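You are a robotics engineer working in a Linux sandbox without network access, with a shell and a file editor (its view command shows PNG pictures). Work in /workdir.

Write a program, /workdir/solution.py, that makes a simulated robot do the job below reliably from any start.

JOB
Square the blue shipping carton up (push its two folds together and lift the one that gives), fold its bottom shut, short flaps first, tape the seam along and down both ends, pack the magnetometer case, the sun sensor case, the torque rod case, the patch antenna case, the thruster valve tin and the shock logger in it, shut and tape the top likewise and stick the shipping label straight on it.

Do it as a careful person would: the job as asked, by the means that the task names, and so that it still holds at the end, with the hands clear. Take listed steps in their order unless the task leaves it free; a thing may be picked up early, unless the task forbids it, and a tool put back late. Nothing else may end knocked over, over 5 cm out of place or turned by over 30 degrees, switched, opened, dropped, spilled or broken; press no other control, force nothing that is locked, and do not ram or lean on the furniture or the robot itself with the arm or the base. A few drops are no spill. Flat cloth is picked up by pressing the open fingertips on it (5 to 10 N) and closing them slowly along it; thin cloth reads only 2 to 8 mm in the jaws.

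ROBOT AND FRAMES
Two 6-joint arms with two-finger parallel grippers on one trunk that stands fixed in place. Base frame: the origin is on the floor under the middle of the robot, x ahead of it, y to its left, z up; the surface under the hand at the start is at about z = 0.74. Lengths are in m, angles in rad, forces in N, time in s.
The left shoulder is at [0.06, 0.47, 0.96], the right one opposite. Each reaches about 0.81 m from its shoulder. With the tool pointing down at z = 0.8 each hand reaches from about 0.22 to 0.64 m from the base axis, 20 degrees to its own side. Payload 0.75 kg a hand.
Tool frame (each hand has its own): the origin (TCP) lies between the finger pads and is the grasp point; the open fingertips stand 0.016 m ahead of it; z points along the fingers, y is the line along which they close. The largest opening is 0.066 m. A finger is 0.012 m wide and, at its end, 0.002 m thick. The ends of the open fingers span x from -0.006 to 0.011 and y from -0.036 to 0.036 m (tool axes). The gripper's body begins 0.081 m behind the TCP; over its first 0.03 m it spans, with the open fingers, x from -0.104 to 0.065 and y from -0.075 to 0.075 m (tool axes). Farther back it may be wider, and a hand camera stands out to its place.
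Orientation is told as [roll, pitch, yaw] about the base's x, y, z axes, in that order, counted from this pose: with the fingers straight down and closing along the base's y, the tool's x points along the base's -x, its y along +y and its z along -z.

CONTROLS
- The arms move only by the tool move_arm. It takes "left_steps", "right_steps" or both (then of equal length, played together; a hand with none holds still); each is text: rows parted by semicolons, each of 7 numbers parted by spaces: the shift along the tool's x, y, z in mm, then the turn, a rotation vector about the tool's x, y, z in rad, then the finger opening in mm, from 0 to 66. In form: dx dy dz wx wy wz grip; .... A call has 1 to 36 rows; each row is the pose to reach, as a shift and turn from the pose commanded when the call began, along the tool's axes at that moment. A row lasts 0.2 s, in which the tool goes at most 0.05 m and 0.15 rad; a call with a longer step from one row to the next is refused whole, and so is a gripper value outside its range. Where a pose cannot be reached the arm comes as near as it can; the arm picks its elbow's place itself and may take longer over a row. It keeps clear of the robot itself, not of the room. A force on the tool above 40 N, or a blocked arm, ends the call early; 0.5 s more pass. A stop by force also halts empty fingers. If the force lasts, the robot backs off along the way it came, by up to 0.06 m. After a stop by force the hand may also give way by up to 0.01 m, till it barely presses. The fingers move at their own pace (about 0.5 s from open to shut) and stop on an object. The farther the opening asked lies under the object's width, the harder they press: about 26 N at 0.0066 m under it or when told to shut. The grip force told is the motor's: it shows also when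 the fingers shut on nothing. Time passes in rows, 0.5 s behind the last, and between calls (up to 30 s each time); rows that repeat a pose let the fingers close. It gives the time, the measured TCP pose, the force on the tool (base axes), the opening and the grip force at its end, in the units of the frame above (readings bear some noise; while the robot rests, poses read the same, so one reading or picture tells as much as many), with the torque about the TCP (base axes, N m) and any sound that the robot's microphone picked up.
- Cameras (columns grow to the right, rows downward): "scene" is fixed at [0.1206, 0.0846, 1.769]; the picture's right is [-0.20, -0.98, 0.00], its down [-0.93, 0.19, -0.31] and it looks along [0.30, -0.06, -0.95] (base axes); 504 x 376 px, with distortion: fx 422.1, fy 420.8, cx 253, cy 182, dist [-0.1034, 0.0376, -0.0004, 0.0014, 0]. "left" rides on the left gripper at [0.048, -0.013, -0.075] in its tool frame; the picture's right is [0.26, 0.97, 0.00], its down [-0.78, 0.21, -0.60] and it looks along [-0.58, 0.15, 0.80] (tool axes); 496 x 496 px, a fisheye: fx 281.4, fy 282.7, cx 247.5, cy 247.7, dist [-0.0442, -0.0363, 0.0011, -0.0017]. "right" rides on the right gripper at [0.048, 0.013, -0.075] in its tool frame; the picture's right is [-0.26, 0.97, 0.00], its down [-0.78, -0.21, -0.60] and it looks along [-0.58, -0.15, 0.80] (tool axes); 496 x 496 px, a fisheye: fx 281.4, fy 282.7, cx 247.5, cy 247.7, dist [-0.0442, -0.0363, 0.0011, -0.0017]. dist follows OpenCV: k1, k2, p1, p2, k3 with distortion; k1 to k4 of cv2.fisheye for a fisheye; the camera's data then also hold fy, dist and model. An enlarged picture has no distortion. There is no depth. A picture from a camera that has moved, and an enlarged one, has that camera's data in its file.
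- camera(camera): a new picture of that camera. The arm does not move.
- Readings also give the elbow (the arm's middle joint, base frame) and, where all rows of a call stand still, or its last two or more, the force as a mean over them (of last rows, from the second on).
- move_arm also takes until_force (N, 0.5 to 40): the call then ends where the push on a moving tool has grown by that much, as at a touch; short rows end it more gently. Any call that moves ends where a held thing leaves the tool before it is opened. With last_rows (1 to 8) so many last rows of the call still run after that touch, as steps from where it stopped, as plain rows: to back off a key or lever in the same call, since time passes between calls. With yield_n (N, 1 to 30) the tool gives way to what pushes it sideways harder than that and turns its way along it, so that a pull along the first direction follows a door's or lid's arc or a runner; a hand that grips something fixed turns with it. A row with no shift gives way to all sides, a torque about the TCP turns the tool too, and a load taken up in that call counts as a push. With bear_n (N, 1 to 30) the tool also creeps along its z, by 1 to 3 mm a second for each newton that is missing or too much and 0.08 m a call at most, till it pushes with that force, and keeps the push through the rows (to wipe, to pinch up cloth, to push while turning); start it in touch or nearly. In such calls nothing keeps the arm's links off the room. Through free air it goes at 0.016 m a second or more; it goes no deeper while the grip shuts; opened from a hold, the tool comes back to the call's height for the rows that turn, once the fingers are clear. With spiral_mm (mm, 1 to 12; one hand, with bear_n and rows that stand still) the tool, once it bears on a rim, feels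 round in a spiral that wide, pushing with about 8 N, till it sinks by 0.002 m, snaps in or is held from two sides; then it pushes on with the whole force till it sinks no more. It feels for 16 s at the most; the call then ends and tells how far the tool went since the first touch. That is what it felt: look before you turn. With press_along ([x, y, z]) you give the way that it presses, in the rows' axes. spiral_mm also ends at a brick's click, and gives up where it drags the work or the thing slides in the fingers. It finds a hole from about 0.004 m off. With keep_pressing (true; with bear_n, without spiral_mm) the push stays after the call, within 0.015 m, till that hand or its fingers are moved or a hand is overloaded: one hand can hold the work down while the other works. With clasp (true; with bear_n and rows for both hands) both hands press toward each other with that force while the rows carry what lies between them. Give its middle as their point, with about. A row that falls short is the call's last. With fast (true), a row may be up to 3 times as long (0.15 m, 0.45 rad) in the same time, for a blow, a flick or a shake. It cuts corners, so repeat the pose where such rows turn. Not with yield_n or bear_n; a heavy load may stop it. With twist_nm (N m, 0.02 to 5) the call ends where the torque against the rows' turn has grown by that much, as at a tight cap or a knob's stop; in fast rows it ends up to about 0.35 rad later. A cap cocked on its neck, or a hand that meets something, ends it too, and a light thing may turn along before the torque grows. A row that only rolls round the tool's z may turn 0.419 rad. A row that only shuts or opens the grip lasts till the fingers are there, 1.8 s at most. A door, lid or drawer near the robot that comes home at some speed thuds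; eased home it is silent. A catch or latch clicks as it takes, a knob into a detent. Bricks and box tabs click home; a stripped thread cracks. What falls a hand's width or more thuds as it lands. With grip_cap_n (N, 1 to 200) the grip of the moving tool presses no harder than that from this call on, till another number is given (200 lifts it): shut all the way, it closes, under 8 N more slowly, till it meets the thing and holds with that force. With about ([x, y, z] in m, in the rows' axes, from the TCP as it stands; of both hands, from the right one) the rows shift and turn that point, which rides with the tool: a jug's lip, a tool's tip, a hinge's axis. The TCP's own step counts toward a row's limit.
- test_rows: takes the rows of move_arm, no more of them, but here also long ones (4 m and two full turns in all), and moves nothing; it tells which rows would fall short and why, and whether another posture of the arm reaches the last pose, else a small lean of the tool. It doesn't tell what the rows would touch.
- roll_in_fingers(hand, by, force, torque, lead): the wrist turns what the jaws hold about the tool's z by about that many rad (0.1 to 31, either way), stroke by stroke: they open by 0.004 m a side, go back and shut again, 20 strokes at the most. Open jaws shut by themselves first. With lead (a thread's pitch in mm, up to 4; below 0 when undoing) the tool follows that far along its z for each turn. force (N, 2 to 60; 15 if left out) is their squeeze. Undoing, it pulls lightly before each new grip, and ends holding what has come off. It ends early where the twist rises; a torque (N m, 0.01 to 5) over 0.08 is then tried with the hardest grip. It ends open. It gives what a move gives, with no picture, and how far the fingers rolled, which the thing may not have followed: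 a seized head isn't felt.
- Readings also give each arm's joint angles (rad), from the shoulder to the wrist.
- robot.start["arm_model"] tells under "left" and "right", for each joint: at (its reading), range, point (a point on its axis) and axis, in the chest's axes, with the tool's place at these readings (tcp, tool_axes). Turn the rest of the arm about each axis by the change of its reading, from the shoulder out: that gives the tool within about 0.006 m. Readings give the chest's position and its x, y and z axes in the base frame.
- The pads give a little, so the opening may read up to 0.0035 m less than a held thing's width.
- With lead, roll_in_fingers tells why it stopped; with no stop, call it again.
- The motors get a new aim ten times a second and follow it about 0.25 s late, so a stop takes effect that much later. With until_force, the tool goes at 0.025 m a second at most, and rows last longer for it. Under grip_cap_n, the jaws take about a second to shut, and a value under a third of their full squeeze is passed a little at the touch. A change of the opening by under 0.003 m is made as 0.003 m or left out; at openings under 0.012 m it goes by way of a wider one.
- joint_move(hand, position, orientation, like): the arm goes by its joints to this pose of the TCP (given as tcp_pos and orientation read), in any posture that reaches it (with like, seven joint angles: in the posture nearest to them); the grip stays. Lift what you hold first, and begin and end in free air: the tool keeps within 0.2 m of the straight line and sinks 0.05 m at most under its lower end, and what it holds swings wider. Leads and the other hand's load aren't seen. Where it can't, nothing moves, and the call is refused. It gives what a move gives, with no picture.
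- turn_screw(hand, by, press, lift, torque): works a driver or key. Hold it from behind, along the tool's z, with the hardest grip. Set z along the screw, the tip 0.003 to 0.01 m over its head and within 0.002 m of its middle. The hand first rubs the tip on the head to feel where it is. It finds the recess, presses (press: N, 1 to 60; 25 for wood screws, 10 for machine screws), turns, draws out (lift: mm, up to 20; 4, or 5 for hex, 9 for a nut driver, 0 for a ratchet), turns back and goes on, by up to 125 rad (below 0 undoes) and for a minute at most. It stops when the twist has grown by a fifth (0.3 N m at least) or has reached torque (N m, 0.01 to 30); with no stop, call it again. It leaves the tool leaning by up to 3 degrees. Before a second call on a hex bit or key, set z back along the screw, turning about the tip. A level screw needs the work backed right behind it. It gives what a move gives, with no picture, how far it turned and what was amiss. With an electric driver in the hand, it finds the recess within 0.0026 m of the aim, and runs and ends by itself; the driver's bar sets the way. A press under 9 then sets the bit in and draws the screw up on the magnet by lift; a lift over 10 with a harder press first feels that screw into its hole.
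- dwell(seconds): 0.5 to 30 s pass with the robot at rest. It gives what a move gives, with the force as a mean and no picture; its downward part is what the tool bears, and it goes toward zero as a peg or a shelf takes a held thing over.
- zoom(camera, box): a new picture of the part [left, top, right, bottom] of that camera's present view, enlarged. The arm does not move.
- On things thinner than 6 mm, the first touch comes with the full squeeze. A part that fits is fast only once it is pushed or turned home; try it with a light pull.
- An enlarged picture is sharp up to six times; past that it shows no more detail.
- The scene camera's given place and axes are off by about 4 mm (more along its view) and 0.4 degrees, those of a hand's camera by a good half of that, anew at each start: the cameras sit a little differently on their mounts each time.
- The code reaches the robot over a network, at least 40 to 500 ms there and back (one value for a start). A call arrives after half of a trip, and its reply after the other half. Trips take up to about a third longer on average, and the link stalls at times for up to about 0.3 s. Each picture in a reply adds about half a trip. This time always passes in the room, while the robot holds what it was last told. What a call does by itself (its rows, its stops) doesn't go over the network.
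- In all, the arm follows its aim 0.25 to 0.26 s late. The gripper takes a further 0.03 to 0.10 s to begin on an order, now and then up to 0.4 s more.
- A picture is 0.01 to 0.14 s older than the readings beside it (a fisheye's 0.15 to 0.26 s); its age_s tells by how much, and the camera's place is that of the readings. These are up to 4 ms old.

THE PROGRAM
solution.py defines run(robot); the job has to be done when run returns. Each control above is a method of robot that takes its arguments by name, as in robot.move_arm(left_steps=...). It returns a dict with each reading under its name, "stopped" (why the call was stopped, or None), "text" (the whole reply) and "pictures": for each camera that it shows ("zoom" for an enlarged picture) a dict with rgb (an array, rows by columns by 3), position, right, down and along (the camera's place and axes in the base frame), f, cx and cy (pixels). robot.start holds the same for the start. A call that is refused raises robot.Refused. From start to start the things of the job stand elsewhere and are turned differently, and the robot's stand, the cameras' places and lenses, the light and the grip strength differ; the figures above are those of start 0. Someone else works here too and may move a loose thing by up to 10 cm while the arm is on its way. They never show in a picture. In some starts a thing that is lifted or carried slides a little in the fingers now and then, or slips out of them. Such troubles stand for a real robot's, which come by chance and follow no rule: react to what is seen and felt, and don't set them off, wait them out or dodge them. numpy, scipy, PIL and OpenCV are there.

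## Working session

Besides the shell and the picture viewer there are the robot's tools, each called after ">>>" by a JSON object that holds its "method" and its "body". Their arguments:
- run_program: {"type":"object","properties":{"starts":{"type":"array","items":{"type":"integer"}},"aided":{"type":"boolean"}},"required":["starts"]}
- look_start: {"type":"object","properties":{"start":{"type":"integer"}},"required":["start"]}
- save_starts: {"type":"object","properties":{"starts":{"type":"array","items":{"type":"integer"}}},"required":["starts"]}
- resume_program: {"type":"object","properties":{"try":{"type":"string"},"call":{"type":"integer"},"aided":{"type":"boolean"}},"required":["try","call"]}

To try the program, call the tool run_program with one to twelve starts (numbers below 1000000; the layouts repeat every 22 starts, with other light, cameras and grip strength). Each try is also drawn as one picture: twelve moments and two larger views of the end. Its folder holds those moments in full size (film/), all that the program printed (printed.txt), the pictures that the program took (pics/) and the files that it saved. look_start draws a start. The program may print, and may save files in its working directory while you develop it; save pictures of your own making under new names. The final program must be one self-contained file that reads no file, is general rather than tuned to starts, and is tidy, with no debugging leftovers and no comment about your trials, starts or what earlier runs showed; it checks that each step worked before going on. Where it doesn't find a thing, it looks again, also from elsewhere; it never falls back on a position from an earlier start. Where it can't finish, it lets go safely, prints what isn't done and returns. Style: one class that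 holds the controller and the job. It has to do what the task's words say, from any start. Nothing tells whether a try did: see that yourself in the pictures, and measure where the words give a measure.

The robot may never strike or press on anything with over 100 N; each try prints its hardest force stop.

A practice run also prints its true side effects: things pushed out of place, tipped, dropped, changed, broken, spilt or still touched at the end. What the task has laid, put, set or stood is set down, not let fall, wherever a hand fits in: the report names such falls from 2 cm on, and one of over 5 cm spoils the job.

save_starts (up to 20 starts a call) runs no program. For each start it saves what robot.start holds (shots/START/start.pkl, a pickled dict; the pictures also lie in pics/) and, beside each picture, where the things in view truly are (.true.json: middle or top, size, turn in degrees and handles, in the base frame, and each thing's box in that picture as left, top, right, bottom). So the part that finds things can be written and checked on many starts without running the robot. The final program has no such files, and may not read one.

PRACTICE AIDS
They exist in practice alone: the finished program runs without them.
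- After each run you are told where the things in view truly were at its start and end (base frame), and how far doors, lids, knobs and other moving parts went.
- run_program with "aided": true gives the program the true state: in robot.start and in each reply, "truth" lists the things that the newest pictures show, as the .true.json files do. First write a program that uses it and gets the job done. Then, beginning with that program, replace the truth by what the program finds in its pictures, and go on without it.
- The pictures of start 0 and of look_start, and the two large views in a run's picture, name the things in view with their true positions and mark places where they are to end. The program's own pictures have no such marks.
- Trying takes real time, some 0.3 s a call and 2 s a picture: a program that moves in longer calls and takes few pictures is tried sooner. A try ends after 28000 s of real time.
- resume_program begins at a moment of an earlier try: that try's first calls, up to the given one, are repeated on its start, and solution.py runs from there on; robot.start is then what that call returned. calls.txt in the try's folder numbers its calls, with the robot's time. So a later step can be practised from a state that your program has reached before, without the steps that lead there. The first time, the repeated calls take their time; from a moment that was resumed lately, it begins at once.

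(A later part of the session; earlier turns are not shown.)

```bash
cd /workdir; cat src/40_seeing.py src/50_square.py; cat src/dev.py
```

```text
    # ------------------------------------------------------------ seeing

    def forget(self, key, spread=None, value=0):
        """Begin anew with one part of the estimate."""
        part = PART[key]
        self.state[part] = value
        self.doubt[part], self.doubt[:, part] = 0, 0
        self.doubt[part, part] = np.diag(np.square(SPREADS[key] if spread is None else spread))

    def expect(self, name, T, shift=0.03, turn=0.3):
        """Take a thing to lie at about this pose, unsure only of its place and its turn on the level."""
        self.base[name] = T
        self.forget(name, vec(shift, shift, 5 * EXACT, EXACT, EXACT, turn))

    def where(self, name, state=None):
        change, T = (self.state if state is None else state)[PART[name]], self.base[name]
        return shifted(turned(T, change[3:], T[:3, 3]), change[:3])

    def boxes(self, name, state=None, seen=False):
        """A thing's boxes, or those of them whose outline is looked for."""
        T = self.where(name, state)
        if name != CARTON:
            return placed(T, (OUTLINES if seen else SHAPES)[name])
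        shear, *upper = (self.state if state is None else state)[PART[FOLDS]]
        boxes = placed(T, carton_boxes(shear, upper, self.lower_flaps))
        boxes[:, 0, 2] += TABLE - corners(boxes)[..., 2].min() + T[2, 3] - self.base[name][2, 3]
        return boxes

    def touches(self, hand, height):
        """Correct the estimate by the height that the fingertips are known to have."""
        T, points, axes = chain(hand, self.read_joints(hand) + self.offsets(hand))
        slope = np.zeros(len(self.state))
        slope[PART["zero", hand]] = slope[PART["play", hand]] = np.cross(axes, T[:3, 3] - points)[:, 2]
        gain = self.doubt @ slope / (slope @ self.doubt @ slope + 0.0003 ** 2)
        self.state += gain * (height - T[2, 3])
        self.doubt -= np.outer(gain, slope @ self.doubt)

    def true_camera(self, view, state):
        """The pose that the camera of a view truly had, and how the estimate shifts and turns that."""
        camera, T, frame = view["camera"], view["told"], view["told"][:3, :3]
        effect = np.zeros((6, len(state)))
        if camera != SCENE:
            q = view["joints"] + state[PART["zero", camera]] + state[PART["play", camera]]
            hand, points, axes = chain(camera, q)
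            T = hand @ inverse(forward(camera, view["joints"])) @ T
            frame = T[:3, :3]
            effect[:, PART["zero", camera]] = effect[:, PART["play", camera]] = np.c_[np.cross(axes, T[:3, 3] - points), axes].T
        effect[:, PART["mount", camera]] = np.kron(np.eye(2), frame)
        mount = state[PART["mount", camera]]
        return T @ pose(mount[:3], rot(mount[3:])), effect

    def view(self, camera, points=None, margin=0.03):
        """An enlarged picture that takes in these points, or all there is to see."""
        lens = self.lenses[camera]
        size = np.array(lens["rgb"].shape[1::-1])
        low, high = np.zeros(2), size - 1.0
        if camera != SCENE:
            self.call("dwell", seconds=0.5)
        if points is not None:
            T = camera_pose(lens) if camera == SCENE else self.at(camera) @ self.mounts[camera]
            p = apply(inverse(T), np.reshape(points, (-1, 3)))
            pixels = lens_pixels(lens, (p[:, None] + CORNERS * (margin, margin, 0)).reshape(-1, 3))
            middle, half = (pixels.min(0) + pixels.max(0)) / 2, np.maximum(np.ptp(pixels, axis=0) / 2, size / 14)
            low, high = np.clip(middle - half, 0, size - 41), np.clip(middle + half, 40, size - 1)
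        picture = self.call("zoom", camera=camera, box=[int(v) for v in (*low, *high)])["pictures"]["zoom"]
        view = dict(camera=camera, rgb=picture["rgb"], told=camera_pose(picture), f=picture["f"],
                    centre=vec(picture["cx"], picture["cy"]), joints=camera in HANDS and self.read_joints(camera))
        view["pose"] = self.true_camera(view, self.state)[0]
        body = {hand: arm_balls(hand, self.read_joints(hand) + self.offsets(hand), self.gap(hand), *self.held[hand])
                for hand in HANDS}
        if camera != SCENE:
            body[camera] = body[camera][:2 * len(FINGER)]
        balls = np.vstack(list(body.values()))
        cubes = np.concatenate([balls[:, None, :3], view["pose"][:3, :3].T * balls[:, 3, None, None]], axis=1)
        view["hidden"] = silhouette(view, cubes)
        return view

    def fit(self, name, view, reach):
        """Lay a thing's outline on a view. Gives the share of it that fits, the estimate and that one's doubt."""
        free = np.r_[PART[name], PART[FOLDS]] if name == CARTON else np.r_[PART[name]]
        view, state, like = dict(view), self.state.copy(), likeness(name, view)
        known = np.linalg.inv(self.doubt)
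        for reach in np.geomspace(max(reach, 0.004), 0.003, 3 + int(reach ** 0.5 * 25)):
            view["pose"], effect = self.true_camera(view, state)
            boxes = self.boxes(name, state, True)
            edge, share, normals = rim(view, boxes)
            if len(edge) < 12:
                return 0, self.state, self.doubt
            points = rim_points(boxes, edge, share)
            local = apply(inverse(view["pose"]), points)
            pixel = local[:, 2] / view["f"]
            miss, in_sight = find_edges(view, like, project(view, points), normals, np.maximum(reach / pixel, 3))
            found, miss = np.isfinite(miss), np.nan_to_num(miss) * pixel
            across = np.c_[normals, -(normals * local[:, :2]).sum(1) / local[:, 2]] @ view["pose"][:3, :3].T
            slope = -np.c_[across, np.cross(points - view["pose"][:3, 3], across)] @ effect
            for i in free[np.diag(self.doubt)[free] > 2 * EXACT ** 2]:
                nudged = self.boxes(name, state + 1e-5 * (np.arange(len(state)) == i), True)
                slope[:, i] = ((rim_points(nudged, edge, share) - points) * across).sum(1) / 1e-5
            noise, step = np.hypot(0.0015, pixel) + (reach - 0.003) / 2, np.zeros(len(state))
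            for _ in range(4):
                weight = found / noise ** 2 / (1 + ((miss - slope @ step) / np.maximum(reach / 3, pixel)) ** 2)
                sureness = known + slope.T * weight @ slope
                step = np.linalg.solve(sureness, slope.T @ (weight * miss) + known @ (self.state - state))
            state += step
        fits = found & (np.abs(miss - slope @ step) < 0.0015 + pixel)
        return fits.sum() / max(in_sight.sum(), 0.35 * len(edge)), state, np.linalg.inv(sureness)

    def see(self, name, camera=SCENE, reach=0.03, enough=0.55):
        """Look at a thing that is about where it is taken to be. Tells whether it was seen there."""
        view = self.view(camera, corners(self.boxes(name)), reach + 0.01)
        share, state, doubt = self.fit(name, view, reach)
        if share >= enough:
            self.state, self.doubt = state, doubt
        return share >= enough

    def gaze(self, hand, point, distance, lean, roll):
        """Joint angles at which the hand's camera has a point ahead of the fingers; lean is outward and sideways."""
        out = unit((point - SHOULDER[hand]) * (1, 1, 0))
        along = unit(out * math.tan(lean[0]) + np.cross(UP, out) * math.tan(lean[1]) - UP)
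        T = facing(point - along * distance, along, x=-rot(UP * roll) @ out)
        return solve(hand, T @ pose((-0.03, 0, 0)))

    def look_from_above(self, hand, point, distance, lean=(0.2, 0), roll=0.0):
        """Bring the hand's camera over a point, leaning outward as far as the reach needs. Tells whether it could."""
        gap = self.room(hand)
        for further, more in itertools.product((0, 0.06, 0.12), (0, 0.2, 0.4, 0.6)):
            q = self.gaze(hand, point, distance + further, (lean[0] + more, lean[1]), roll)
            if q is not None and gap(q) > 0.04:
                self.travel(hand, q)
                return True
        return False

    def scan(self, camera, area, side=0.55):
        """Views of an area of the table, given by two corners, tile by tile."""
        counts = np.ceil(np.ptp(area, axis=0) / side).astype(int)
        size = np.ptp(area, axis=0) / counts
        tiles = [area[0] + size * index + np.outer((0, 1), size) for index in np.ndindex(*counts)]
        return [(self.view(camera, corners(box((*tile.mean(0), TABLE + 0.04), (*size, 0.08))), 0.05), tile)
                for tile in tiles]

    def seek(self, name, scan):
        """Try the places in a scan that look most like a thing. Tells whether it is at one of them."""
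        T, before = self.where(name), (self.state.copy(), self.doubt.copy(), self.base[name])
        turns = np.radians({CARTON: np.arange(-48, 49, 3), GUN: np.arange(0, 360, 4), LABEL: np.arange(-60, 61, 5),
                            TIN: [0]}.get(name, np.arange(0, 180, 10)))
        places = [place for view, tile in scan for place in
                  likely_places(view, likeness(name, view), self.boxes(name, seen=True), T[:3, 3], tile, turns)]
        for _, x, y, turn in sorted(places, reverse=True)[:4]:
            self.expect(name, pose((x, y, self.base[name][2, 3]), rot(UP * turn) @ T[:3, :3]), 0.015, 0.15)
            if self.see(name, scan[0][0]["camera"], 0.012 if name in (CARTON, GUN) else 0.008):
                return True
        self.state, self.doubt, self.base[name] = before
        return False

    def find(self, name, area, scan=None):
        """Search an area for a thing: with the scene camera, with the arms out of its way, and from the hands."""
        if self.seek(name, scan or self.scan(SCENE, area)):
            return
        free = [hand for hand in HANDS if not self.held[hand]]
        self.park(*free)
        if self.seek(name, self.scan(SCENE, area, 0.35)) or self.seek(name, self.scan(SCENE, WORKTOP)):
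            return
        for point in level_grid(np.add(area[0], 0.1), area[1], 0.2, TABLE).reshape(-1, 3):
            for hand in sorted(free, key=lambda hand: math.dist(SHOULDER[hand], point))[:1]:
                self.park(*[other for other in free if other != hand])
                if self.look_from_above(hand, point, 0.3) and self.seek(name, self.scan(hand, around(point, 0.12))):
                    return
        raise Failed(f"the {name} is nowhere to be seen")

    def check_place(self, name):
        """Make sure of where a thing is, which someone may have moved. Tells whether it is where it was."""
        T = self.where(name)
        self.loosen(name, 0.005, 0.05)
        if not self.see(name, SCENE, 0.012):
            self.find(name, around(T[:3, 3], 0.15))
        return not self.has_moved(name, T)

    def loosen(self, name, shift=0.03, turn=0.3):
        """Allow that a thing has shifted and turned on the level."""
        self.expect(name, pose((*self.where(name)[:2, 3], self.base[name][2, 3]), self.where(name)[:3, :3]), shift, turn)

    def survey(self):
        """Find all that the job needs, and what stands round it."""
        self.park(*sorted(HANDS, key=lambda hand: abs(self.at(hand)[1, 3]), reverse=True))
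        whole = self.view(SCENE, corners(box((0.5, 0, TABLE), (0.75, 1, 0))))
        self.forget(FOLDS, [0.003] + [EXACT] * 4, (rad(2), 0, 0, 0, 0))
        self.expect(CARTON, facing((0.4, 0, TABLE), (-1, 0, 0), x=(0, 1, 0)))
        middle = np.array(((0.25, -0.35), (0.65, 0.2)))
        self.find(CARTON, middle, [(whole, middle)])
        for names, area in ((ITEMS, ((0.22, -0.25), (0.74, 0.6))), ((GUN, LABEL), ((0.32, -0.68), (0.82, -0.2)))):
            scan = self.scan(SCENE, area)
            for name in names:
                self.expect(name, pose((*np.mean(area, 0), TABLE + HEIGHTS[name])))
                self.find(name, area, scan)
        self.fixtures["feeder"] = placed(self.where(LABEL), FEEDER)
        self.edge = table_edge(whole)
        foot = board_foot(whole, self.surroundings("table", "platform"))
        self.fixtures["board"] = placed(foot @ pose(R=rot((0, rad(20), 0))), box((0.05, 0, 0.2), (0.1, 0.52, 0.4)))

    def calibrate(self):
        """Learn where the joints' zero points truly are from each hand's views of the flat carton."""
        for hand, side in ((LEFT, 1), (RIGHT, -1)):
            seen = 0
            for along, distance, lean, roll in ((0.05, 0.26, (0.3, 0), 0.9), (0.12, 0.17, (0.1, 0.5), -0.3),
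                                                (0, 0.18, (0.7, 0), 0), (0.08, 0.2, (0.2, -0.5), 1.3)):
                point = apply(self.where(CARTON), (along * side, 0, 0))
                if self.look_from_above(hand, point, distance, (lean[0], lean[1] * side), roll * side):
                    seen += self.see(CARTON, hand, 0.035) or not self.check_place(CARTON) and self.see(CARTON, hand, 0.035)
            self.park(hand)
            if not seen:
                raise Failed(f"the {hand} hand's camera doesn't show the carton")

    def approach(self, name, plan):
        """Bring hands near a thing, as plan() gives their joint angles and openings, and look whether it is still there."""
        for _ in range(4):
            goals = plan()
            for hand, (q, opening) in goals.items():
                self.travel(hand, q, opening)
            before = self.where(name)
            self.loosen(name, 0.004, 0.03)
            seen = [self.see(name, hand, 0.01) for hand in goals]
            if (any(seen) or self.see(name, SCENE, 0.01)) and not self.has_moved(name, before):
                return
            self.park(*goals)
            self.check_place(name)
        raise Failed(f"the {name} isn't where it was seen")

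    def has_moved(self, name, before):
        return np.dot(apart(before, self.where(name)), (1, 0.05 * (name != TIN))) > 0.014

    # ------------------------------------------------------------ squaring up

    def shear(self):
        return self.state[PART[FOLDS]][0]

    def lying(self):
        """Of the carton on its side: the middle of the wall on the table, and the way along it to the left."""
        T = self.where(CARTON)
        return vec(*(T[:2, 3] + T[:2, 0] * WIDTH / 2 * math.cos(self.shear())), TABLE), T[:3, 0]

    def see_lying(self, foot, u, shears, cameras):
        """Measure how far the carton, on its side with its lower wall about at foot, has opened."""
        for camera in cameras:
            view, fits = self.view(camera, foot + UP * 0.08 - u * 0.04, 0.26), []
            for shear in np.radians(shears):
                self.expect(CARTON, facing(foot - u * WIDTH / 2 * math.cos(shear), np.cross(UP, u), x=u), 0.02, 0.1)
                self.forget(FOLDS, [0.15] + [0.02] * 4, (shear, 0, 0, 0, 0))
                fits.append((*self.fit(CARTON, view, 0.03), self.base[CARTON]))
                if fits[-1][0] > 0.85:
                    break
            share, *estimate = max(fits, key=lambda fit: fit[0])
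            if share > 0.55:
                self.state, self.doubt, self.base[CARTON] = estimate
                return
        self.park(*HANDS)
        self.forget(FOLDS, [0.15] + [0.02] * 4, (rad(shears[0]), 0, 0, 0, 0))
        self.find(CARTON, around(foot, 0.2))

    def square_up(self):
        """Push the two folds together and lift the right one; then bend the carton past square, so that it stays."""
        for squeeze in (0.014, 0.018, 0.022, 0.024):
            if self.shear() < rad(35):
                self.lift_fold(squeeze)
            if self.shear() > rad(35):
                self.overbend()
            if self.shear() > rad(83):
                return
        raise Failed("the carton doesn't stay square")

    def prop(self, along, tilt, shift=0.0, height=-0.005):
        """The left fingers against the left fold, a point along it, pushed to the right by shift."""
        foot, u = self.lying()
        return pointing(foot + u * (LENGTH / 2 + CARD - shift) + np.cross(UP, u) * along + UP * height, -u, tilt, y=u)

    def corner(self, angle, radius, along=0.0, shift=0.0):
        """A point on the arc that the right fold describes as it rises."""
        foot, u = self.lying()
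        return (foot - u * (LENGTH / 2 + shift) + UP * CARD + np.cross(UP, u) * along
                + radius * (UP * math.sin(rad(angle)) - u * math.cos(rad(angle))))

    def lift_fold(self, squeeze):
        start, way = math.degrees(self.shear()), {}

        def left(choice):
            along, tilt = choice
            return [self.prop(along, tilt, -0.01, 0.05), self.prop(along, tilt, -0.01), self.prop(along, tilt, squeeze)]

        def right(choice):
            (along, tilt), u = choice, self.lying()[1]
            outside, inside = [pointing(self.corner(start, WIDTH + CARD + by, along) - UP * 0.011, u, tilt, y=u)
                               for by in (0.01, -squeeze)]
            return [shifted(outside, UP * 0.05), outside, inside]

        def plan():
            choices = list(itertools.product((0, 0.02, -0.02, 0.035, -0.035), (25, 18, 32, 10)))
            goals = {}
            for hand, path in ((LEFT, left), (RIGHT, right)):
                way[hand], q = self.easiest("reach the folds", choices, lambda c: {hand: path(c)}, CARTON, "table", opening=0)
                goals[hand] = q[hand], 0
            return goals

        self.approach(CARTON, plan)
        (foot, u), (along, tilt), (beside, lean) = self.lying(), way[RIGHT], way[LEFT]
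        drift = np.clip(foot[1], 0, 0.09)
        self.move({LEFT: left(way[LEFT])[:2], RIGHT: right(way[RIGHT])[:2]}, 0.06)
        self.move({LEFT: left(way[LEFT])[2], RIGHT: right(way[RIGHT])[2]}, 0.03)
        paths = {LEFT: [], RIGHT: []}
        for angle in np.arange(start + 8, 104, 5):
            shift, press = np.interp(angle, (45, 92), (0, drift)), np.interp(angle, (25, 90), (squeeze, 0.006))
            paths[LEFT].append(self.prop(beside, np.interp(angle, (45, 95), (lean, 52)), shift + press))
            paths[RIGHT].append(backed(pointing(self.corner(angle, WIDTH + CARD - press, along, shift), u,
                                                np.interp(angle, (20, 45, 104), (tilt, 10, -8)), y=u), -0.008))
        self.move(paths, 0.06)
        self.move({RIGHT: [pointing(self.corner(angle, 0.18, along, drift), u, 0, y=u) for angle in range(92, 35, -8)]
                   + [pointing(self.corner(45, 0.24, along, drift), u, 15, y=u)]}, 0.08)
        self.travel(RIGHT, self.gaze(RIGHT, foot - u * (0.1 + drift) + UP * 0.12, 0.16, (0.6, 0), 0.6))
        self.see_lying(foot - u * drift, u, (55, 40, 20, 2), (RIGHT, SCENE))

    def overbend(self):
        foot, u = self.lying()
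        start = math.degrees(self.shear())

        def astride(angle, radius, back=0.0):
            T = pointing(self.corner(angle, radius), u, np.clip(90 - angle / 2, 22, 55), y=u)
            return backed(T, back - 0.025 * math.cos(rad(angle / 2))), 0.05 * math.sin(rad(angle / 2))

        if math.dist(self.at(LEFT)[:3, 3], foot + u * LENGTH / 2) > 0.06:
            self.travel(LEFT, self.prop(0, 52, -0.02, 0.03), 0)
            self.move({LEFT: [self.prop(0, 52, -0.01), self.prop(0, 52, 0.004)]}, 0.04)
        self.travel(RIGHT, astride(start, 0.172, 0.05)[0], 0.05)
        self.move({RIGHT: [(astride(start, 0.172)[0], 0.045)] + [astride(a, 0.165) for a in np.arange(start + 4, 98, 4)]
                   + [astride(100, 0.156)]}, 0.06)
        away = self.aim(LEFT)
        self.move({LEFT: [shifted(away, u * 0.02 + UP * 0.03), shifted(away, u * 0.12 + UP * 0.1)]})
        self.park(LEFT)
        self.move({RIGHT: [astride(angle, 0.158) for angle in range(103, 136, 4)]}, 0.06, rest=3)
        self.move({RIGHT: [astride(angle, 0.17) for angle in range(135, 90, -4)] + [astride(angle, 0.18) for angle in (88, 84, 80)]
                   + [astride(80, 0.18, 0.05)]}, 0.06)
        self.park(RIGHT)
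        self.see_lying(foot, u, (86, 70, 50), (SCENE,))


import pickle, time
from PIL import Image
np.set_printoptions(precision=3, suppress=True, linewidth=200)
import builtins, os
def print(*a, **k):
    if os.getcwd() == '/tmp/dry': return builtins.print(*a, **k)
    with open('log.txt', 'a') as f: builtins.print(*a, **k, file=f)
NAMES = {'blue shipping carton': CARTON, 'red tape gun': GUN}
class Dev(Packer):
    def __init__(s, robot, resumed=False):
        s.n = 0; s.truth = {}; s.views = []; s.note(robot.start)
        if resumed: s.robot = robot; s.reading = robot.start
        else: super().__init__(robot)
    def note(s, r):
        for t in r.get('truth', []) or []: s.truth[NAMES.get(t['name'], t['name'].replace('blue shipping carton ', ''))] = t
    def call(s, control, **k):
        s.n += 1; r = super().call(control, **k); s.note(r)
        if 'heard' in r.get('text', '') and 'rip' not in r['text']: print('   ', s.n, r['text'][r['text'].index('heard'):][:80].strip())
        if r.get('stopped'): s.show('STOP ' + str(r['stopped'])[:100])
        return r
    def show(s, tag=''):
        o = f"[{s.n}] t={s.reading['time']:.0f} {tag}"
        for h in HANDS:
            o += f" | {h[0]} {s.at(h)[:3,3]} e{np.round(s.lag(h)*1000).astype(int)} F{np.round(s.reading[h+'_force']).astype(int)} g{s.gap(h)*1000:.1f}"
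        print(o)
    def save(s, name):
        pickle.dump({k: v for k, v in s.__dict__.items() if k not in ('robot', 'reading', 'views')}, open(name + '.pkl', 'wb')); print('checkpoint', name, 'call', s.n)
    def restore(s, path): s.__dict__.update(pickle.load(open(path, 'rb')))
    def view(s, camera, points=None, margin=0.03):
        v = super().view(camera, points, margin); v['n'] = s.n; s.views.append(v); return v
    def drawn(s, name, view, state):
        v = dict(view, pose=s.true_camera(view, state)[0]); im = v['rgb'].copy(); im[v['hidden'] > 0] += np.uint8([25, 0, 0]) * (im[v['hidden'] > 0] < 200)
        b = s.boxes(name, state, True); e, sh, _ = rim(v, b)
        for u in project(v, rim_points(b, e, sh)): cv2.circle(im, tuple(np.round(u * 8).astype(int).tolist()), 8, (0, 255, 0), -1, shift=3)
        return im
    def fit(s, name, view, reach):
        r = super().fit(name, view, reach); T = s.where(name, r[1])
        if getattr(s, 'quiet', 0): return r
        Image.fromarray(s.drawn(name, view, r[1])).save(f"f{view['n']:04d}_{name.split()[0]}.png")
        print(f"  [{view['n']}] fit {name.split()[0]} {view['camera']} {r[0]:.2f} {T[:3,3]} {math.degrees(azimuth(T[:3,0])):.1f}", np.round(np.degrees(r[1][PART[FOLDS]])) if name == CARTON else '', np.round(np.degrees(r[1][PART['zero', view['camera']]] + r[1][PART['play', view['camera']]]), 1) if view['camera'] in HANDS else '')
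        return r
    def shot(s, name, cam=SCENE, p=None, r=0.22):
        v = s.view(cam, p, r)
        if name: Image.fromarray(v['rgb']).save(name + '.png')
        return v
    def told(s, tag=''):
        c = s.truth.get(CARTON); g = s.truth.get(GUN)
        print(tag, 'truth', c and (c['centre'], c['yaw'], c['tilt']), ' '.join(''.join(w[0] for w in k.split()) + f"={v['now']:.0f}" for k, v in s.truth.items() if 'now' in v), 'gun', g and (g['centre'], g['yaw'], g['tilt']))
    def rep(s, name=None, p=(0.38, -0.02, 0.9), r=0.22): s.show(); s.shot(name, SCENE, p, r); s.told(name or '')
    def move(s, paths, speed=0.15, rest=0, **o):
        r = super().move(paths, speed, rest, **o); s.show('mv'); return r
    def easiest(s, what, *a, **k):
        r = super().easiest(what, *a, **k); print('  easiest', what, r[0], {h: np.round(q, 1) for h, q in r[1].items()}); return r
import traceback, re, glob, json
def stages(robot, *steps, load=None):
    s = Dev(robot, bool(load))
    if load:
        st = re.search(r'start(\d+)', os.environ.get('DRY', '') or os.getcwd()); st = st and st.group(1)
        for f in sorted(glob.glob(f'/workdir/runs/*/{load}.pkl'))[::-1]:
            d = pickle.load(open(f, 'rb'))
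            if os.environ.get('DRY') and f'start{st}/' in f or not os.environ.get('DRY') and np.allclose(d['last'][1:], np.r_[robot.start['left_tcp_pos'], robot.start['right_tcp_pos']], atol=0.002) and abs(d['last'][0] - robot.start['time']) < 31: s.restore(f); print('from', f); break
        else: raise SystemExit('no checkpoint')
    try:
        for step in steps:
            print('==', getattr(step, '__name__', step))
            if isinstance(step, str) and step[0] == '>': s.last = np.r_[s.reading['time'], s.reading['left_tcp_pos'], s.reading['right_tcp_pos']]; s.save(step[1:])
            elif isinstance(step, str): getattr(s, step)(); s.told()
            else: step(s); s.told()
    except Exception: print(traceback.format_exc()[-900:])
    s.show('end'); return s
```

```bash
cd /workdir/src; cat y.py y2.py; cat dry.py; cat ../dev/flaps.py; cat ../dev/e7.py
```

```text
def errs(s):
    for n in (*ITEMS, GUN, LABEL):
        if n in s.truth: print('   err', n[:8], np.round((s.where(n)[:2, 3] - s.truth[n]['centre'][:2]) * 1000), end='')
    print(' edge', s.edge)
def run(robot): stages(robot, 'survey', 'calibrate', errs, '>cal', 'square_up', '>sq')
def trial(s):
    s.quiet = 1; s.show0 = s.show; s.show = lambda t='': None
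    def shear():
        s.shot(None, SCENE, (0.4, -0.05, 0.76), 0.25); return max([v['now'] for k, v in s.truth.items() if 'left wall' in k or 'right wall' in k] + [0])
    for lt, lh, rt, dz in ((35, 0.0015, 28, -0.002), (35, 0.0015, 28, 0), (35, 0.0015, 28, 0.002), (35, 0.0035, 28, 0), (25, 0.0035, 28, 0.001), (25, 0.0015, 28, 0.001), (35, 0.0025, 20, 0.001)):
        s.loosen(CARTON); s.park(*HANDS); s.see(CARTON); u = s.lying()[1]; w = np.cross(UP, u)
        R = lambda a, by, dz=dz, t=rt: pointing(s.corner(a, WIDTH + CARD + by) + UP * dz, u, t, y=u)
        P = lambda sq, lh=lh: s.prop(0, lt, sq, lh)
        s.travel(LEFT, P(-0.01, 0.05), 0); s.travel(RIGHT, R(2, 0.01, 0.04), 0)
        s.loosen(CARTON, 0.004, 0.03); s.see(CARTON, LEFT, 0.01); s.see(CARTON, RIGHT, 0.01); o = f'trial {lt} {lh} {rt} {dz}:'
        s.move({LEFT: P(-0.01, -0.003), RIGHT: R(2, 0.01, -0.013)}, 0.04, rest=1); o += f" touch {s.at(LEFT)[2,3]:.4f} {s.at(RIGHT)[2,3]:.4f} {s.reading['left_force'][2]:.0f} {s.reading['right_force'][2]:.0f}"
        s.touches(LEFT, TABLE + 0.0008); s.touches(RIGHT, TABLE + 0.0008)
        s.move({LEFT: [P(-0.008), P(0)], RIGHT: [R(2, 0.008), R(2, 0)]}, 0.02)
        for f, a in ((8, 2), (12, 3), (16, 4), (20, 5), (24, 6), (28, 7)):
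            if not s.move({LEFT: s.pressing(LEFT, P(0), -u * f), RIGHT: s.pressing(RIGHT, R(a, 0), u * f)}, 0.03): break
            F = (s.reading['left_force'][1] - s.reading['right_force'][1]) / 2; a = shear(); o += f' {F:.0f}N>{a}'
            if f == 8: o += f' (z {s.at(LEFT)[2,3]:.4f} {s.at(RIGHT)[2,3]:.4f})'
            if a > 3: break
        print(o); print('     off', ((s.at(LEFT) - P(0))[:3, 3] * 1000).round(), ((s.at(RIGHT) - R(2, 0))[:3, 3] * 1000).round())
        s.move({LEFT: P(0.003), RIGHT: R(2, -0.003)}, 0.03); s.move({LEFT: [P(-0.01), P(-0.01, 0.05)], RIGHT: [R(2, 0.01), R(2, 0.01, 0.04)]}, 0.05)
        if shear() > 2.05: s.move({RIGHT: [R(2, -0.08, 0.04), R(2, -0.08, -0.008), R(2, -0.08, 0.04)]}, 0.05)
def run(robot): stages(robot, trial, load='cal')
#!/usr/bin/env python3
# dry run of solution.py on an ideal robot that always sees what it expects: checks reach, clearance and row sizes
import sys, pickle, json, os, numpy as np
st=int(sys.argv[1]); os.environ['DRY']=f'start{st}'; exec(open('/workdir/solution.py').read())
S0=pickle.load(open(f'/workdir/shots/{st}/start.pkl','rb')); TR={t['name']:t for t in json.load(open(f'/workdir/shots/{st}/pics/000_scene.true.json'))['things']}
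class R:
    class Refused(Exception): pass
    def __init__(s): s.start=dict(S0); s.t=0
    def rep(s):
        r={k:v for k,v in s.start.items() if k!='pictures'}; r.update(stopped=None,time=s.t,text=''); p=s.p
        for h in HANDS:
            if h not in p.joints: continue
            T=backed(forward(h,p.joints[h]),TIP); r[h+'_tcp_pos']=list(T[:3,3]); r[h+'_orientation']=list(Rotation.from_matrix(T[:3,:3]@FINGERS_DOWN).as_euler('xyz')); r[h+'_joint angles']=list(np.insert(p.joints[h]*JOINT_SIGN[h],2,0)); r[h+'_finger_gap']=p.grip[h]
        return r
    def move_arm(s,**k): s.t+=0.2*max(len(v.split(';')) for n,v in k.items() if 'steps' in n)+0.7; return s.rep()
    def joint_move(s,**k): return s.rep()
    def dwell(s,seconds): s.t+=seconds; return s.rep()
    def zoom(s,camera,box):
        p=dict(s.start['pictures'][camera])
        if camera in HANDS: T=forward(camera,s.p.joints[camera])@s.p.mounts[camera]; p.update(position=T[:3,3],right=T[:3,0],down=T[:3,1],along=T[:3,2])
        return dict(s.rep(),pictures={'zoom':p})
_init=Dev.__init__
def init(s,robot,*a): robot.p=s; _init(s,robot,*a)
Dev.__init__=init; Dev.fit=lambda s,n,v,r:(1,s.state.copy(),s.doubt.copy()); Dev.told=lambda s,t='':None
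_send=Packer.send
def send(s,rows,**o):
    for h in rows:
        d=np.abs(np.diff([s.joints[h]]+[q for q,_ in rows[h]],axis=0)).max()
        if d>0.45: print('JUMP',h,d)
    return _send(s,rows,**o)
Packer.send=send
def survey(s):
    L=pickle.load(open('/workdir/dev/layouts.pkl','rb'))[st]; s.park(RIGHT,LEFT); x,y,a=L[CARTON]; u=-heading(rad(a)); s.forget(FOLDS,[.003]*5,(rad(2),0,0,0,0)); s.expect(CARTON,facing(vec(x,y,TABLE)-u*0.085,np.cross(UP,u),x=u))
    for n in (*ITEMS,GUN,LABEL): x,y,a=L[n]; s.expect(n,upright((x,y,TABLE+HEIGHTS[n]),rad(a+90*(n==LABEL))))
    s.fixtures['feeder']=placed(s.where(LABEL),FEEDER); s.edge=L['edge']; s.fixtures['board']=placed(upright((*L['foot'][:2],TABLE),L['foot'][2])@pose(R=rot((0,rad(20),0))),box((0.05,0,0.2),(0.1,0.52,0.4)))
Dev.survey=survey; Dev.calibrate=lambda s:None
if len(sys.argv)<3: Dev.show=lambda s,t='':None
if os.path.exists('/workdir/src/dry_more.py'): exec(open('/workdir/src/dry_more.py').read())
os.makedirs('/tmp/dry',exist_ok=True); os.chdir('/tmp/dry'); r=R(); run(r); print('dry end',st,r.t)
def fold_short(s, h, H, n, dbg=None):
    sg = 1 if h == 'right' else -1
    def W(phi, r, out=0, g=66):
        t = rad(np.interp(phi, [0, 60, 120], [42, 32, 29])); f = rad(phi); R = frame(n * math.sin(t) - UP * math.cos(t), y=sg * n)
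        d = n * math.sin(f) + UP * math.cos(f); m = -n * math.cos(f) + UP * math.sin(f)
        return (*at(H + d * r + m * (0.003 + out) - sg * R[:, 1] * g / 2000, R), g)
    w = W(0, 0.062, 0.04)[:2]; s.travel(h, *w, g=66); s.settle(**{h: w}); off = (s.cmd[h][0] - w[0]) * 0.5
    def O(w): return (w[0] + off, *w[1:])
    s.go(**{h: O(W(0, 0.062))[:2]}, step=0.012)
    s.play({h: [O(W(f, np.interp(f, [0, 50, 85, 130], [0.062, 0.062, 0.044, 0.04]))) for f in range(5, 131, 5)]}); s.show(); s.rep()
    s.play({h: [O(W(130 + 21 * t, 0.04, 0, 66 - 40 * t)) for t in np.linspace(0.2, 1, 5)]}); s.show(); s.rep(dbg)
    s.call('dwell', seconds=8); s.rep()
    s.play({h: [O(W(151 - 21 * t, 0.04, 0, 26 + 40 * t)) for t in np.linspace(0.25, 1, 4)] + [O(W(f, 0.04)) for f in range(120, 59, -10)]})
    s.go(**{h: (s.cmd[h][0] + UP * 0.04 - n * 0.04, None)}); s.rep()
def fold_long(s, h, H, n, u, lean, g):
    def W(phi, r, out=0):
        t = rad(np.interp(phi, [0, 90], [35, 15])); f = rad(phi); z = (n * math.sin(t) - UP * math.cos(t)) * math.cos(rad(lean)) - u * math.sin(rad(lean))
        R = frame(z, x=u) if h == 'left' else frame(z, x=-n)
        d = n * math.sin(f) + UP * math.cos(f); m = -n * math.cos(f) + UP * math.sin(f)
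        return at(H + d * r + m * (0.004 + out), R)
    w = W(0, 0.06, 0.04); s.travel(h, *w, g=g); s.settle(**{h: w}); off = s.cmd[h][0] - w[0]; s.go(**{h: W(0, 0.06)}, step=0.01)
    for a, b in ((0, 45), (45, 90)):
        s.track(lambda h, t: (lambda w: (w[0] + off * 0.5, w[1]))(W(a + (b - a) * t, 0.064 - 0.008 * (a + (b - a) * t) / 90)), 11, [h]); s.show(); s.rep(f'{h}{b}')
    s.press(h, 10); s.show(); s.rep()
Base.fold_short = fold_short; Base.fold_long = fold_long
def run(robot):
    s = Base(robot); s.load('/workdir/runs/017_start2/c4.pkl')
    c=s.truth['carton']; a=rad(c['yaw']); ex=hor(a); et=np.cross(UP,ex)
    C=V(*c['centre']); C[2]=0.827; M0=np.column_stack([ex,et,UP])
    def W(C,M,back=0,be=15):
        z=unit(V(-0.64,0.766,0)); n=V(0,0,1); R=frame(z*math.cos(rad(be))-n*math.sin(rad(be)),y=-n)
        return at(C+M@(V(0.013,-0.105,0.087)-R[:,2]*back),M@R)
    w=W(C,M0,0.07); print(ik_all('right',*w))
    s.go(right=(s.cmd['right'][0]+UP*0.1,None)); s.jm('right',w[0]+UP*0.08,w[1],0); s.go(right=w,grips={'right':50}); s.settle(right=w); s.show(); print(qread(s.last,'right'))
    s.snap('right','a')
    off=s.cmd['right'][0]-w[0]; w=W(C,M0); s.go(right=(w[0]+off,w[1]),step=0.02); s.settle(right=w); s.go(right=s.cmd['right'],grips={'right':0},hold=3); s.show()
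    s.view('b',C,0.25); s.state()
    C1=V(0.38,-0.03,0); ex1=V(0,-1,0); M1=np.column_stack([ex1,-UP,np.cross(ex1,-UP)])
    def P(t):
        c=C+(C1-C)*t; c[2]=0.74+0.087*math.cos(t*math.pi/2)+0.136*math.sin(t*math.pi/2)+0.04*min(1,t*5)
        return W(c,slerp(M0,M1,t))
    s.track(lambda h,t:P(t/2),12,['right']); s.show(); s.view('c',C,0.25); s.state()
    s.track(lambda h,t:P(0.5+t/2),12,['right']); s.show(); s.view('d',C,0.25); s.state()
    w=W(V(*C1[:2],0.876),M1,0,0); s.go(right=w,step=0.01,turn=0.05); s.show(); s.view('e',C,0.25); s.state()
    s.go(right=w,grips={'right':50},hold=3); s.go(right=W(V(*C1[:2],0.876),M1,0.1,0)); s.go(right=((0.3,-0.3,1.1),None)); s.view('f',C,0.25); s.state(); s.parts(('wall','flap'))
    s.save('d1')
```

```bash
cd /workdir/src/old; for f in x1.py x2.py x8.py x10.py xg.py; do echo "#### $f"; cat $f; done; echo; tail -40 /workdir/runs/048_start2/solution.py
```

```text
#### x1.py
def run(robot):
    s = Dev(robot); d = pickle.load(open('/workdir/runs/035_start2/d5.pkl', 'rb')); s.n = d['n']; s.truth = d['truth']; s.scene = d['scene']
    for h in HANDS: s.sent[h] = backed(pose(*d['cmd'][h]), -TIP); s.grip[h] = d['grip'][h] / 1000
    s.calibration[:12] = np.radians([1.4, -0.5, 0.2, -4.1, -0.3, -1.0, -0.4, 0, -0.2, -0.4, 1.6, 1.5])
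    C = vec(0.388, -0.035, 0.927); ex = heading(rad(-36)); eb = np.cross(UP, ex); u = -ex
    s.move({RIGHT: (s.aim(RIGHT), 0.04)}, rest=2); s.move({RIGHT: shifted(s.aim(RIGHT), UP * 0.06)}); s.show()
    def W(h, phi, out=0):
        n, lean = (-eb, 25) if h == LEFT else (eb, 0)
        t = rad(np.interp(phi, [0, 90], [40, 30])); f = rad(phi); z = (n * math.sin(t) - UP * math.cos(t)) * math.cos(rad(lean)) - u * math.sin(rad(lean))
        dd = n * math.sin(f) + UP * math.cos(f); m = -n * math.cos(f) + UP * math.sin(f)
        return facing(C - n * 0.087 + u * 0.03 + dd * np.interp(phi, [0, 90], [0.065, 0.05]) + m * (0.004 + out), z, x=u)
    for h in HANDS:
        s.move({h: shifted(s.aim(h), UP * (1.06 - s.aim(h)[2, 3]) + unit(SHOULDER[h] - C) * 0.06)})
        s.swing(h, shifted(W(h, 0, 0.07), UP * 0.05), 0); s.show(); s.move({h: W(h, 0, 0.03)}); s.show()
    s.move({h: [W(h, f) for f in range(0, 46, 5)] for h in HANDS}, speed=0.05); s.rep('a')
    s.move({h: [W(h, f) for f in range(50, 91, 5)] + [W(h, 90, -0.008)] for h in HANDS}, speed=0.05); s.rep('b'); s.save('d6')
    R = facing(C, -UP * math.cos(rad(40)) - u * math.sin(rad(40)), x=u); T0 = s.aim(LEFT); t1 = C + u * 0.06; t1[2] = T0[2, 3]
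    def S(t):
        Q = blend(T0, R, t); Q[:3, 3] = T0[:3, 3] + (t1 - T0[:3, 3]) * t + UP * 0.033 * t * abs(Q[2, 1]); return Q, OPEN * t
    s.move({RIGHT: shifted(s.aim(RIGHT), -u * 0.1)}, speed=0.05); s.rep('c')
    s.move({LEFT: [S(t) for t in np.linspace(0.1, 1, 10)]}, speed=0.05); s.show(); s.move({RIGHT: shifted(s.aim(RIGHT), UP * 0.1 - eb * 0.08)}); s.rep('s'); s.save('d7')
#### x2.py
ROLLER=vec(0.137,-0.05,0)
def run(robot):
    s = Dev(robot); s.load('/workdir/runs/037_start2/d7.pkl')
    G = upright((0.442, -0.338, 0.769), rad(5))
    s.H = facing((-0.05, -0.018, -0.017), -UP, x=(1, 0, 0)); T = G @ s.H
    s.move({RIGHT: shifted(s.aim(RIGHT), vec(0, -0.1, 0.02))})
    near = vec(0.3, 0, 2, 0, 1, -2.8); print(solve(RIGHT, T, near))
    s.swing(RIGHT, backed(T, 0.2), 0.05, near); s.move({RIGHT: backed(T, 0.06)}); s.show(); s.shot('h0', RIGHT)
    s.move({RIGHT: T}, speed=0.05); s.show(); s.set_grip({RIGHT: 0}, grip_cap_n=10); s.shot('h1', RIGHT); s.rep('a', G[:3, 3]); s.save('g0')
    nose = apply(G, (0.145, -0.05, -0.029)); pad = backed(T, TIP)[:3, 3]
    def A(b): return shifted(T, apply(turned(pose(), G[:3, 1] * rad(b), nose), pad) - pad)
    s.move({RIGHT: [A(b) for b in (10, 20)]}, speed=0.05); s.rep(None, G[:3, 3])
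    s.move({RIGHT: [A(b) for b in (30, 38)]}, speed=0.05); s.rep('b', G[:3, 3]);  s.set_grip({RIGHT: 0}, grip_cap_n=200); s.show()
    s.move({RIGHT: shifted(A(38), UP * 0.1)}, speed=0.05); s.shot('h2', RIGHT); s.rep('c', G[:3, 3]); s.call('dwell', seconds=5); s.rep(None, G[:3, 3]); s.save('g1')
#### x8.py
def run(robot):
    s = Dev(robot); s.restore('/workdir/runs/039_start2/t0.pkl'); C, u = s.C, s.u; w = -np.cross(UP, u); D = []
    s.load = {LEFT: NO_LOAD, RIGHT: (0.3, apply(inverse(s.H), (0.02, -0.005, -0.005)))}
    W = lambda a, b, t=0: gunpose(C + u * a + UP * b - w * 0.001, u, rad(t)) @ s.H
    def log():
        for h in HANDS: D.append((h, solve(h, s.sent[h], s.joints[h]), s.read_joints(h), s.joints[h], np.r_[s.reading[h + '_force'], s.reading[h + '_ft_torque']], s.side[h].copy()))
    def go(*k, sp=0.02):
        s.move({RIGHT: [W(*x) for x in k]}, speed=sp, rest=2); log(); r = apply(inverse(s.H), ROLLER)
        print(s.n, k[-1], np.round(np.array([u, w, UP]) @ (apply(s.at(RIGHT), r) - apply(s.aim(RIGHT), r)) * 1000), np.round((s.sent[RIGHT][2, 3] - s.read_pose(RIGHT)[2, 3]) * 1000))
    log(); s.move({LEFT: shifted(s.aim(LEFT), -UP * 0.012)}, speed=0.03)
    go((-0.16, -0.045, -15), sp=0.04); go((-0.14, -0.045, -15))
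    for a in (-0.13, -0.125, -0.12, -0.115, -0.11): go((a, -0.045, -15))
    for b in (-0.03, -0.015): go((-0.11, b, -15))
    go((-0.115, 0.0, -15), (-0.118, 0.008, -15)); go((-0.11, 0.003, -15))
    for a in (-0.09, -0.07, -0.05, -0.03, -0.01): go((a, 0.0, -15 + (a + 0.11) * 150))
    s.rep('e', C - u * 0.08, 0.14); s.save('t1')
    s.move({LEFT: [shifted(s.aim(LEFT), UP * 0.05), (shifted(s.aim(LEFT), UP * 0.06 + w * 0.1), 0.04)]}); log()
    L = facing(C + w * 0.062 + u * 0.0, -UP * math.cos(rad(40)) - w * math.sin(rad(40)) - u * 0.1, y=u); L = L if L[:3, 0] @ w < 0 else L @ pose(R=rot(UP * math.pi))
    s.move({LEFT: shifted(L, UP * 0.04)}); log(); s.move({LEFT: shifted(L, -UP * 0.012)}, speed=0.04); log(); s.move({LEFT: shifted(L, -UP * 0.018)}, speed=0.04)
    for a in (0.02, 0.05, 0.08, 0.11): go((a, 0.002, (a + 0.01) * 400))
    go((0.125, 0.002, 55), (0.132, -0.002, 60)); go((0.125, -0.008, 60))
    for b in (-0.015, -0.03, -0.045): go((0.114, b, 60))
    s.save('t2')
    for t in (45, 35, 25): go((0.116 + max(0, 45 - t) * 0.0003, -0.045, t))
    go((0.122, -0.06, 25)); go((0.17, -0.06, 45))
    s.rep('f', C + u * 0.125 - UP * 0.03, 0.12); pickle.dump(D, open('D.pkl', 'wb'))
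#### x10.py
def run(robot):
    s = Dev(robot); s.restore('/workdir/runs/051_start2/l1.pkl')
    u = heading(rad(147)); w = -np.cross(UP, u); C = vec(0.389, -0.041, 0.9285); Lc = C - w * 0.042; F = Lc + u * 0.057
    def P(h, p=25, back=0): return facing(F - u * (math.sqrt(0.01 - h * h) + back) + UP * h, u * math.cos(rad(p)) - UP * math.sin(rad(p)), x=np.cross(UP, u))
    def rep(n=None):
        s.show(); s.shot(n, 'scene', Lc, 0.1); t = s.truth['shipping label']; print('  label', np.round(np.array([u, w, UP]) @ (np.array(t['centre']) - Lc) * 1000), t['yaw'], t['tilt'], t['foot_top_z'])
    s.swing(RIGHT, facing((0.5, -0.36, 1.08), vec(0.5, 0.5, -0.7), x=(-1, 1, 0)), near=s.joints[RIGHT] * vec(1, 1, 1, -1, -2, 0)); print(s.joints[RIGHT])
    T = shifted(P(0.06), UP * 0.03); q = solve(RIGHT, T); print(q, s.joints[RIGHT]); s.swing(RIGHT, T); rep('a')
    s.move({RIGHT: P(0.06)}, speed=0.04); rep()
    s.move({RIGHT: [P(h) for h in (0.05, 0.04, 0.03)]}, speed=0.03); rep()
    s.move({RIGHT: [P(h) for h in (0.02, 0.012)]}, speed=0.03); rep('b'); s.shot('b2', RIGHT); s.save('l2')
    z = -UP * math.cos(rad(40)) - unit(w + u * 0.6) * math.sin(rad(40)); Q = lambda a, h: facing(Lc + u * a + UP * h, z, x=u)
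    s.swing(LEFT, Q(0.038, 0.05), 0); s.move({LEFT: [Q(0.038, -0.008)]}, speed=0.04); rep('c')
    s.move({LEFT: [Q(0.038, 0.02), Q(0.005, 0.02), Q(0.005, -0.008)]}, speed=0.04); rep()
    s.set_grip({RIGHT: 0.012}); rep('d')
    s.move({RIGHT: P(0.012, 25, 0.03)}, speed=0.03); rep('e'); s.move({RIGHT: P(0.04, 35, 0.045)}, speed=0.05); rep()
    s.move({LEFT: [Q(0.005, 0.03), Q(-0.038, 0.03), Q(-0.038, -0.008)]}, speed=0.04); rep(); s.move({LEFT: Q(0.08, 0.1)}); rep('f'); s.shot('g', RIGHT); s.save('l3')
#### xg.py
ROLLER=vec(0.141,-0.05,0)
def gunpose(at,u,tau):
    x=-UP*math.cos(tau)-u*math.sin(tau); T=facing((0,0,0),np.cross(UP,u),x=x); T[:3,3]=at-T[:3,:3]@ROLLER; return T

        print(o)
    def save(s, name):
        pickle.dump({k: v for k, v in s.__dict__.items() if k not in ('robot', 'reading')}, open(name + '.pkl', 'wb')); print('checkpoint', name, 'call', s.n)
    def restore(s, path): s.__dict__.update(pickle.load(open(path, 'rb')))
    def shot(s, name, cam='scene', p=None, r=0.22):
        if p is None: pic = s.call('camera', camera=cam)['pictures'][cam]
        else:
            c = s.scene; d = np.asarray(p) - c['position']; z = d @ c['along']; u = vec(c['cx'], c['cy']) + c['f'] * vec(d @ c['right'], d @ c['down']) / z; k = c['f'] * r / z; H, W = c['rgb'].shape[:2]
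            pic = s.call('zoom', camera=cam, box=[int(v) for v in (max(0, u[0] - k * W / H), max(0, u[1] - k), min(W - 1, u[0] + k * W / H), min(H - 1, u[1] + k))])['pictures']['zoom']
        if name: Image.fromarray(pic['rgb']).save(name + '.png')
        return pic
    def state(s, tag=''):
        c = s.truth.get('carton'); g = s.truth.get('red tape gun')
        print(tag, 'carton', c and (c['centre'], c['yaw'], c['tilt']), ' '.join(''.join(w[0] for w in k.split()[1:]) + f"={v['now']:.0f}" for k, v in s.truth.items() if 'now' in v), 'gun', g and (g['centre'], g['yaw'], g['tilt']))
    def rep(s, name=None, p=(0.38, -0.02, 0.9), r=0.22): s.show(); s.shot(name, 'scene', p, r); s.state(name or '')
ROLLER=vec(0.141,-0.05,0)
def gunpose(at,u,tau):
    x=-UP*math.cos(tau)-u*math.sin(tau); T=facing((0,0,0),np.cross(UP,u),x=x); T[:3,3]=at-T[:3,:3]@ROLLER; return T
def run(robot):
    s = Dev(robot); s.restore('/workdir/runs/044_start2/t4.pkl'); C, u = s.C, s.u; w = -np.cross(UP, u)
    W = lambda a, b, t=0: gunpose(C + u * a + UP * b - w * 0.002, u, rad(t)) @ s.H
    s.move({RIGHT: [W(0.116, -0.055, 60)]}, speed=0.02); s.show()
    for t in range(55, 29, -5):
        s.move({RIGHT: [W(0.116 + max(0, 45 - t) * 0.0004, -0.055, t)]}, speed=0.02); s.show(str(t))
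    s.move({RIGHT: W(0.17, -0.05, 40)}, speed=0.02); s.rep('b', C + u * 0.125 - UP * 0.03, 0.06)
    s.move({RIGHT: [W(0.165, 0.03, 35)]}, speed=0.02)
    s.move({LEFT: [shifted(s.aim(LEFT), UP * 0.08), shifted(s.aim(LEFT), UP * 0.1 + w * 0.15)]}); s.rep(None, C, 0.2)
    s.move({RIGHT: [W(0.05, 0.05, 20), W(-0.1, 0.05, 0)]}, speed=0.05)
    s.save('t5')
    G = upright((0.442, -0.338, 0.769), rad(5)); T = G @ facing((-0.05, -0.018, -0.017), -UP, x=(1, 0, 0))
    nose = apply(G, (0.145, -0.05, -0.029)); pad = backed(T, TIP)[:3, 3]
    def A(b): return shifted(T, apply(turned(pose(), G[:3, 1] * rad(b), nose), pad) - pad)
    T0 = shifted(A(38), vec(-0.06, 0, 0.2))
    s.move({RIGHT: facing(T0[:3, 3], -UP, x=np.cross(UP, u))}); s.swing(RIGHT, T0, near=vec(0.3, 0, 2, 0, 1, -2.8)); s.rep(None)
    s.move({RIGHT: shifted(A(38), UP * 0.02)}, speed=0.08); s.move({RIGHT: A(37)}, speed=0.03); s.rep('c', G[:3, 3])
    s.set_grip({RIGHT: 0}, grip_cap_n=10); s.load[RIGHT] = NO_LOAD
    s.move({RIGHT: [A(b) for b in (30, 20)]}, speed=0.05); s.rep(None, G[:3, 3])
    s.move({RIGHT: [A(b) for b in (10, 0)]}, speed=0.05); s.rep(None, G[:3, 3])
    s.set_grip({RIGHT: 0.05}, grip_cap_n=200); s.move({RIGHT: backed(T, 0.15)}); s.rep('d', G[:3, 3]); s.save('t6')
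    T = facing(C - u * 0.26 - w * 0.1 + UP * 0.06, -UP + u * 0.3 + w * 0.2, x=-u - w * 0.5); print(solve(RIGHT, T)); s.swing(RIGHT, T); s.shot('e', RIGHT); s.save('t7')
```

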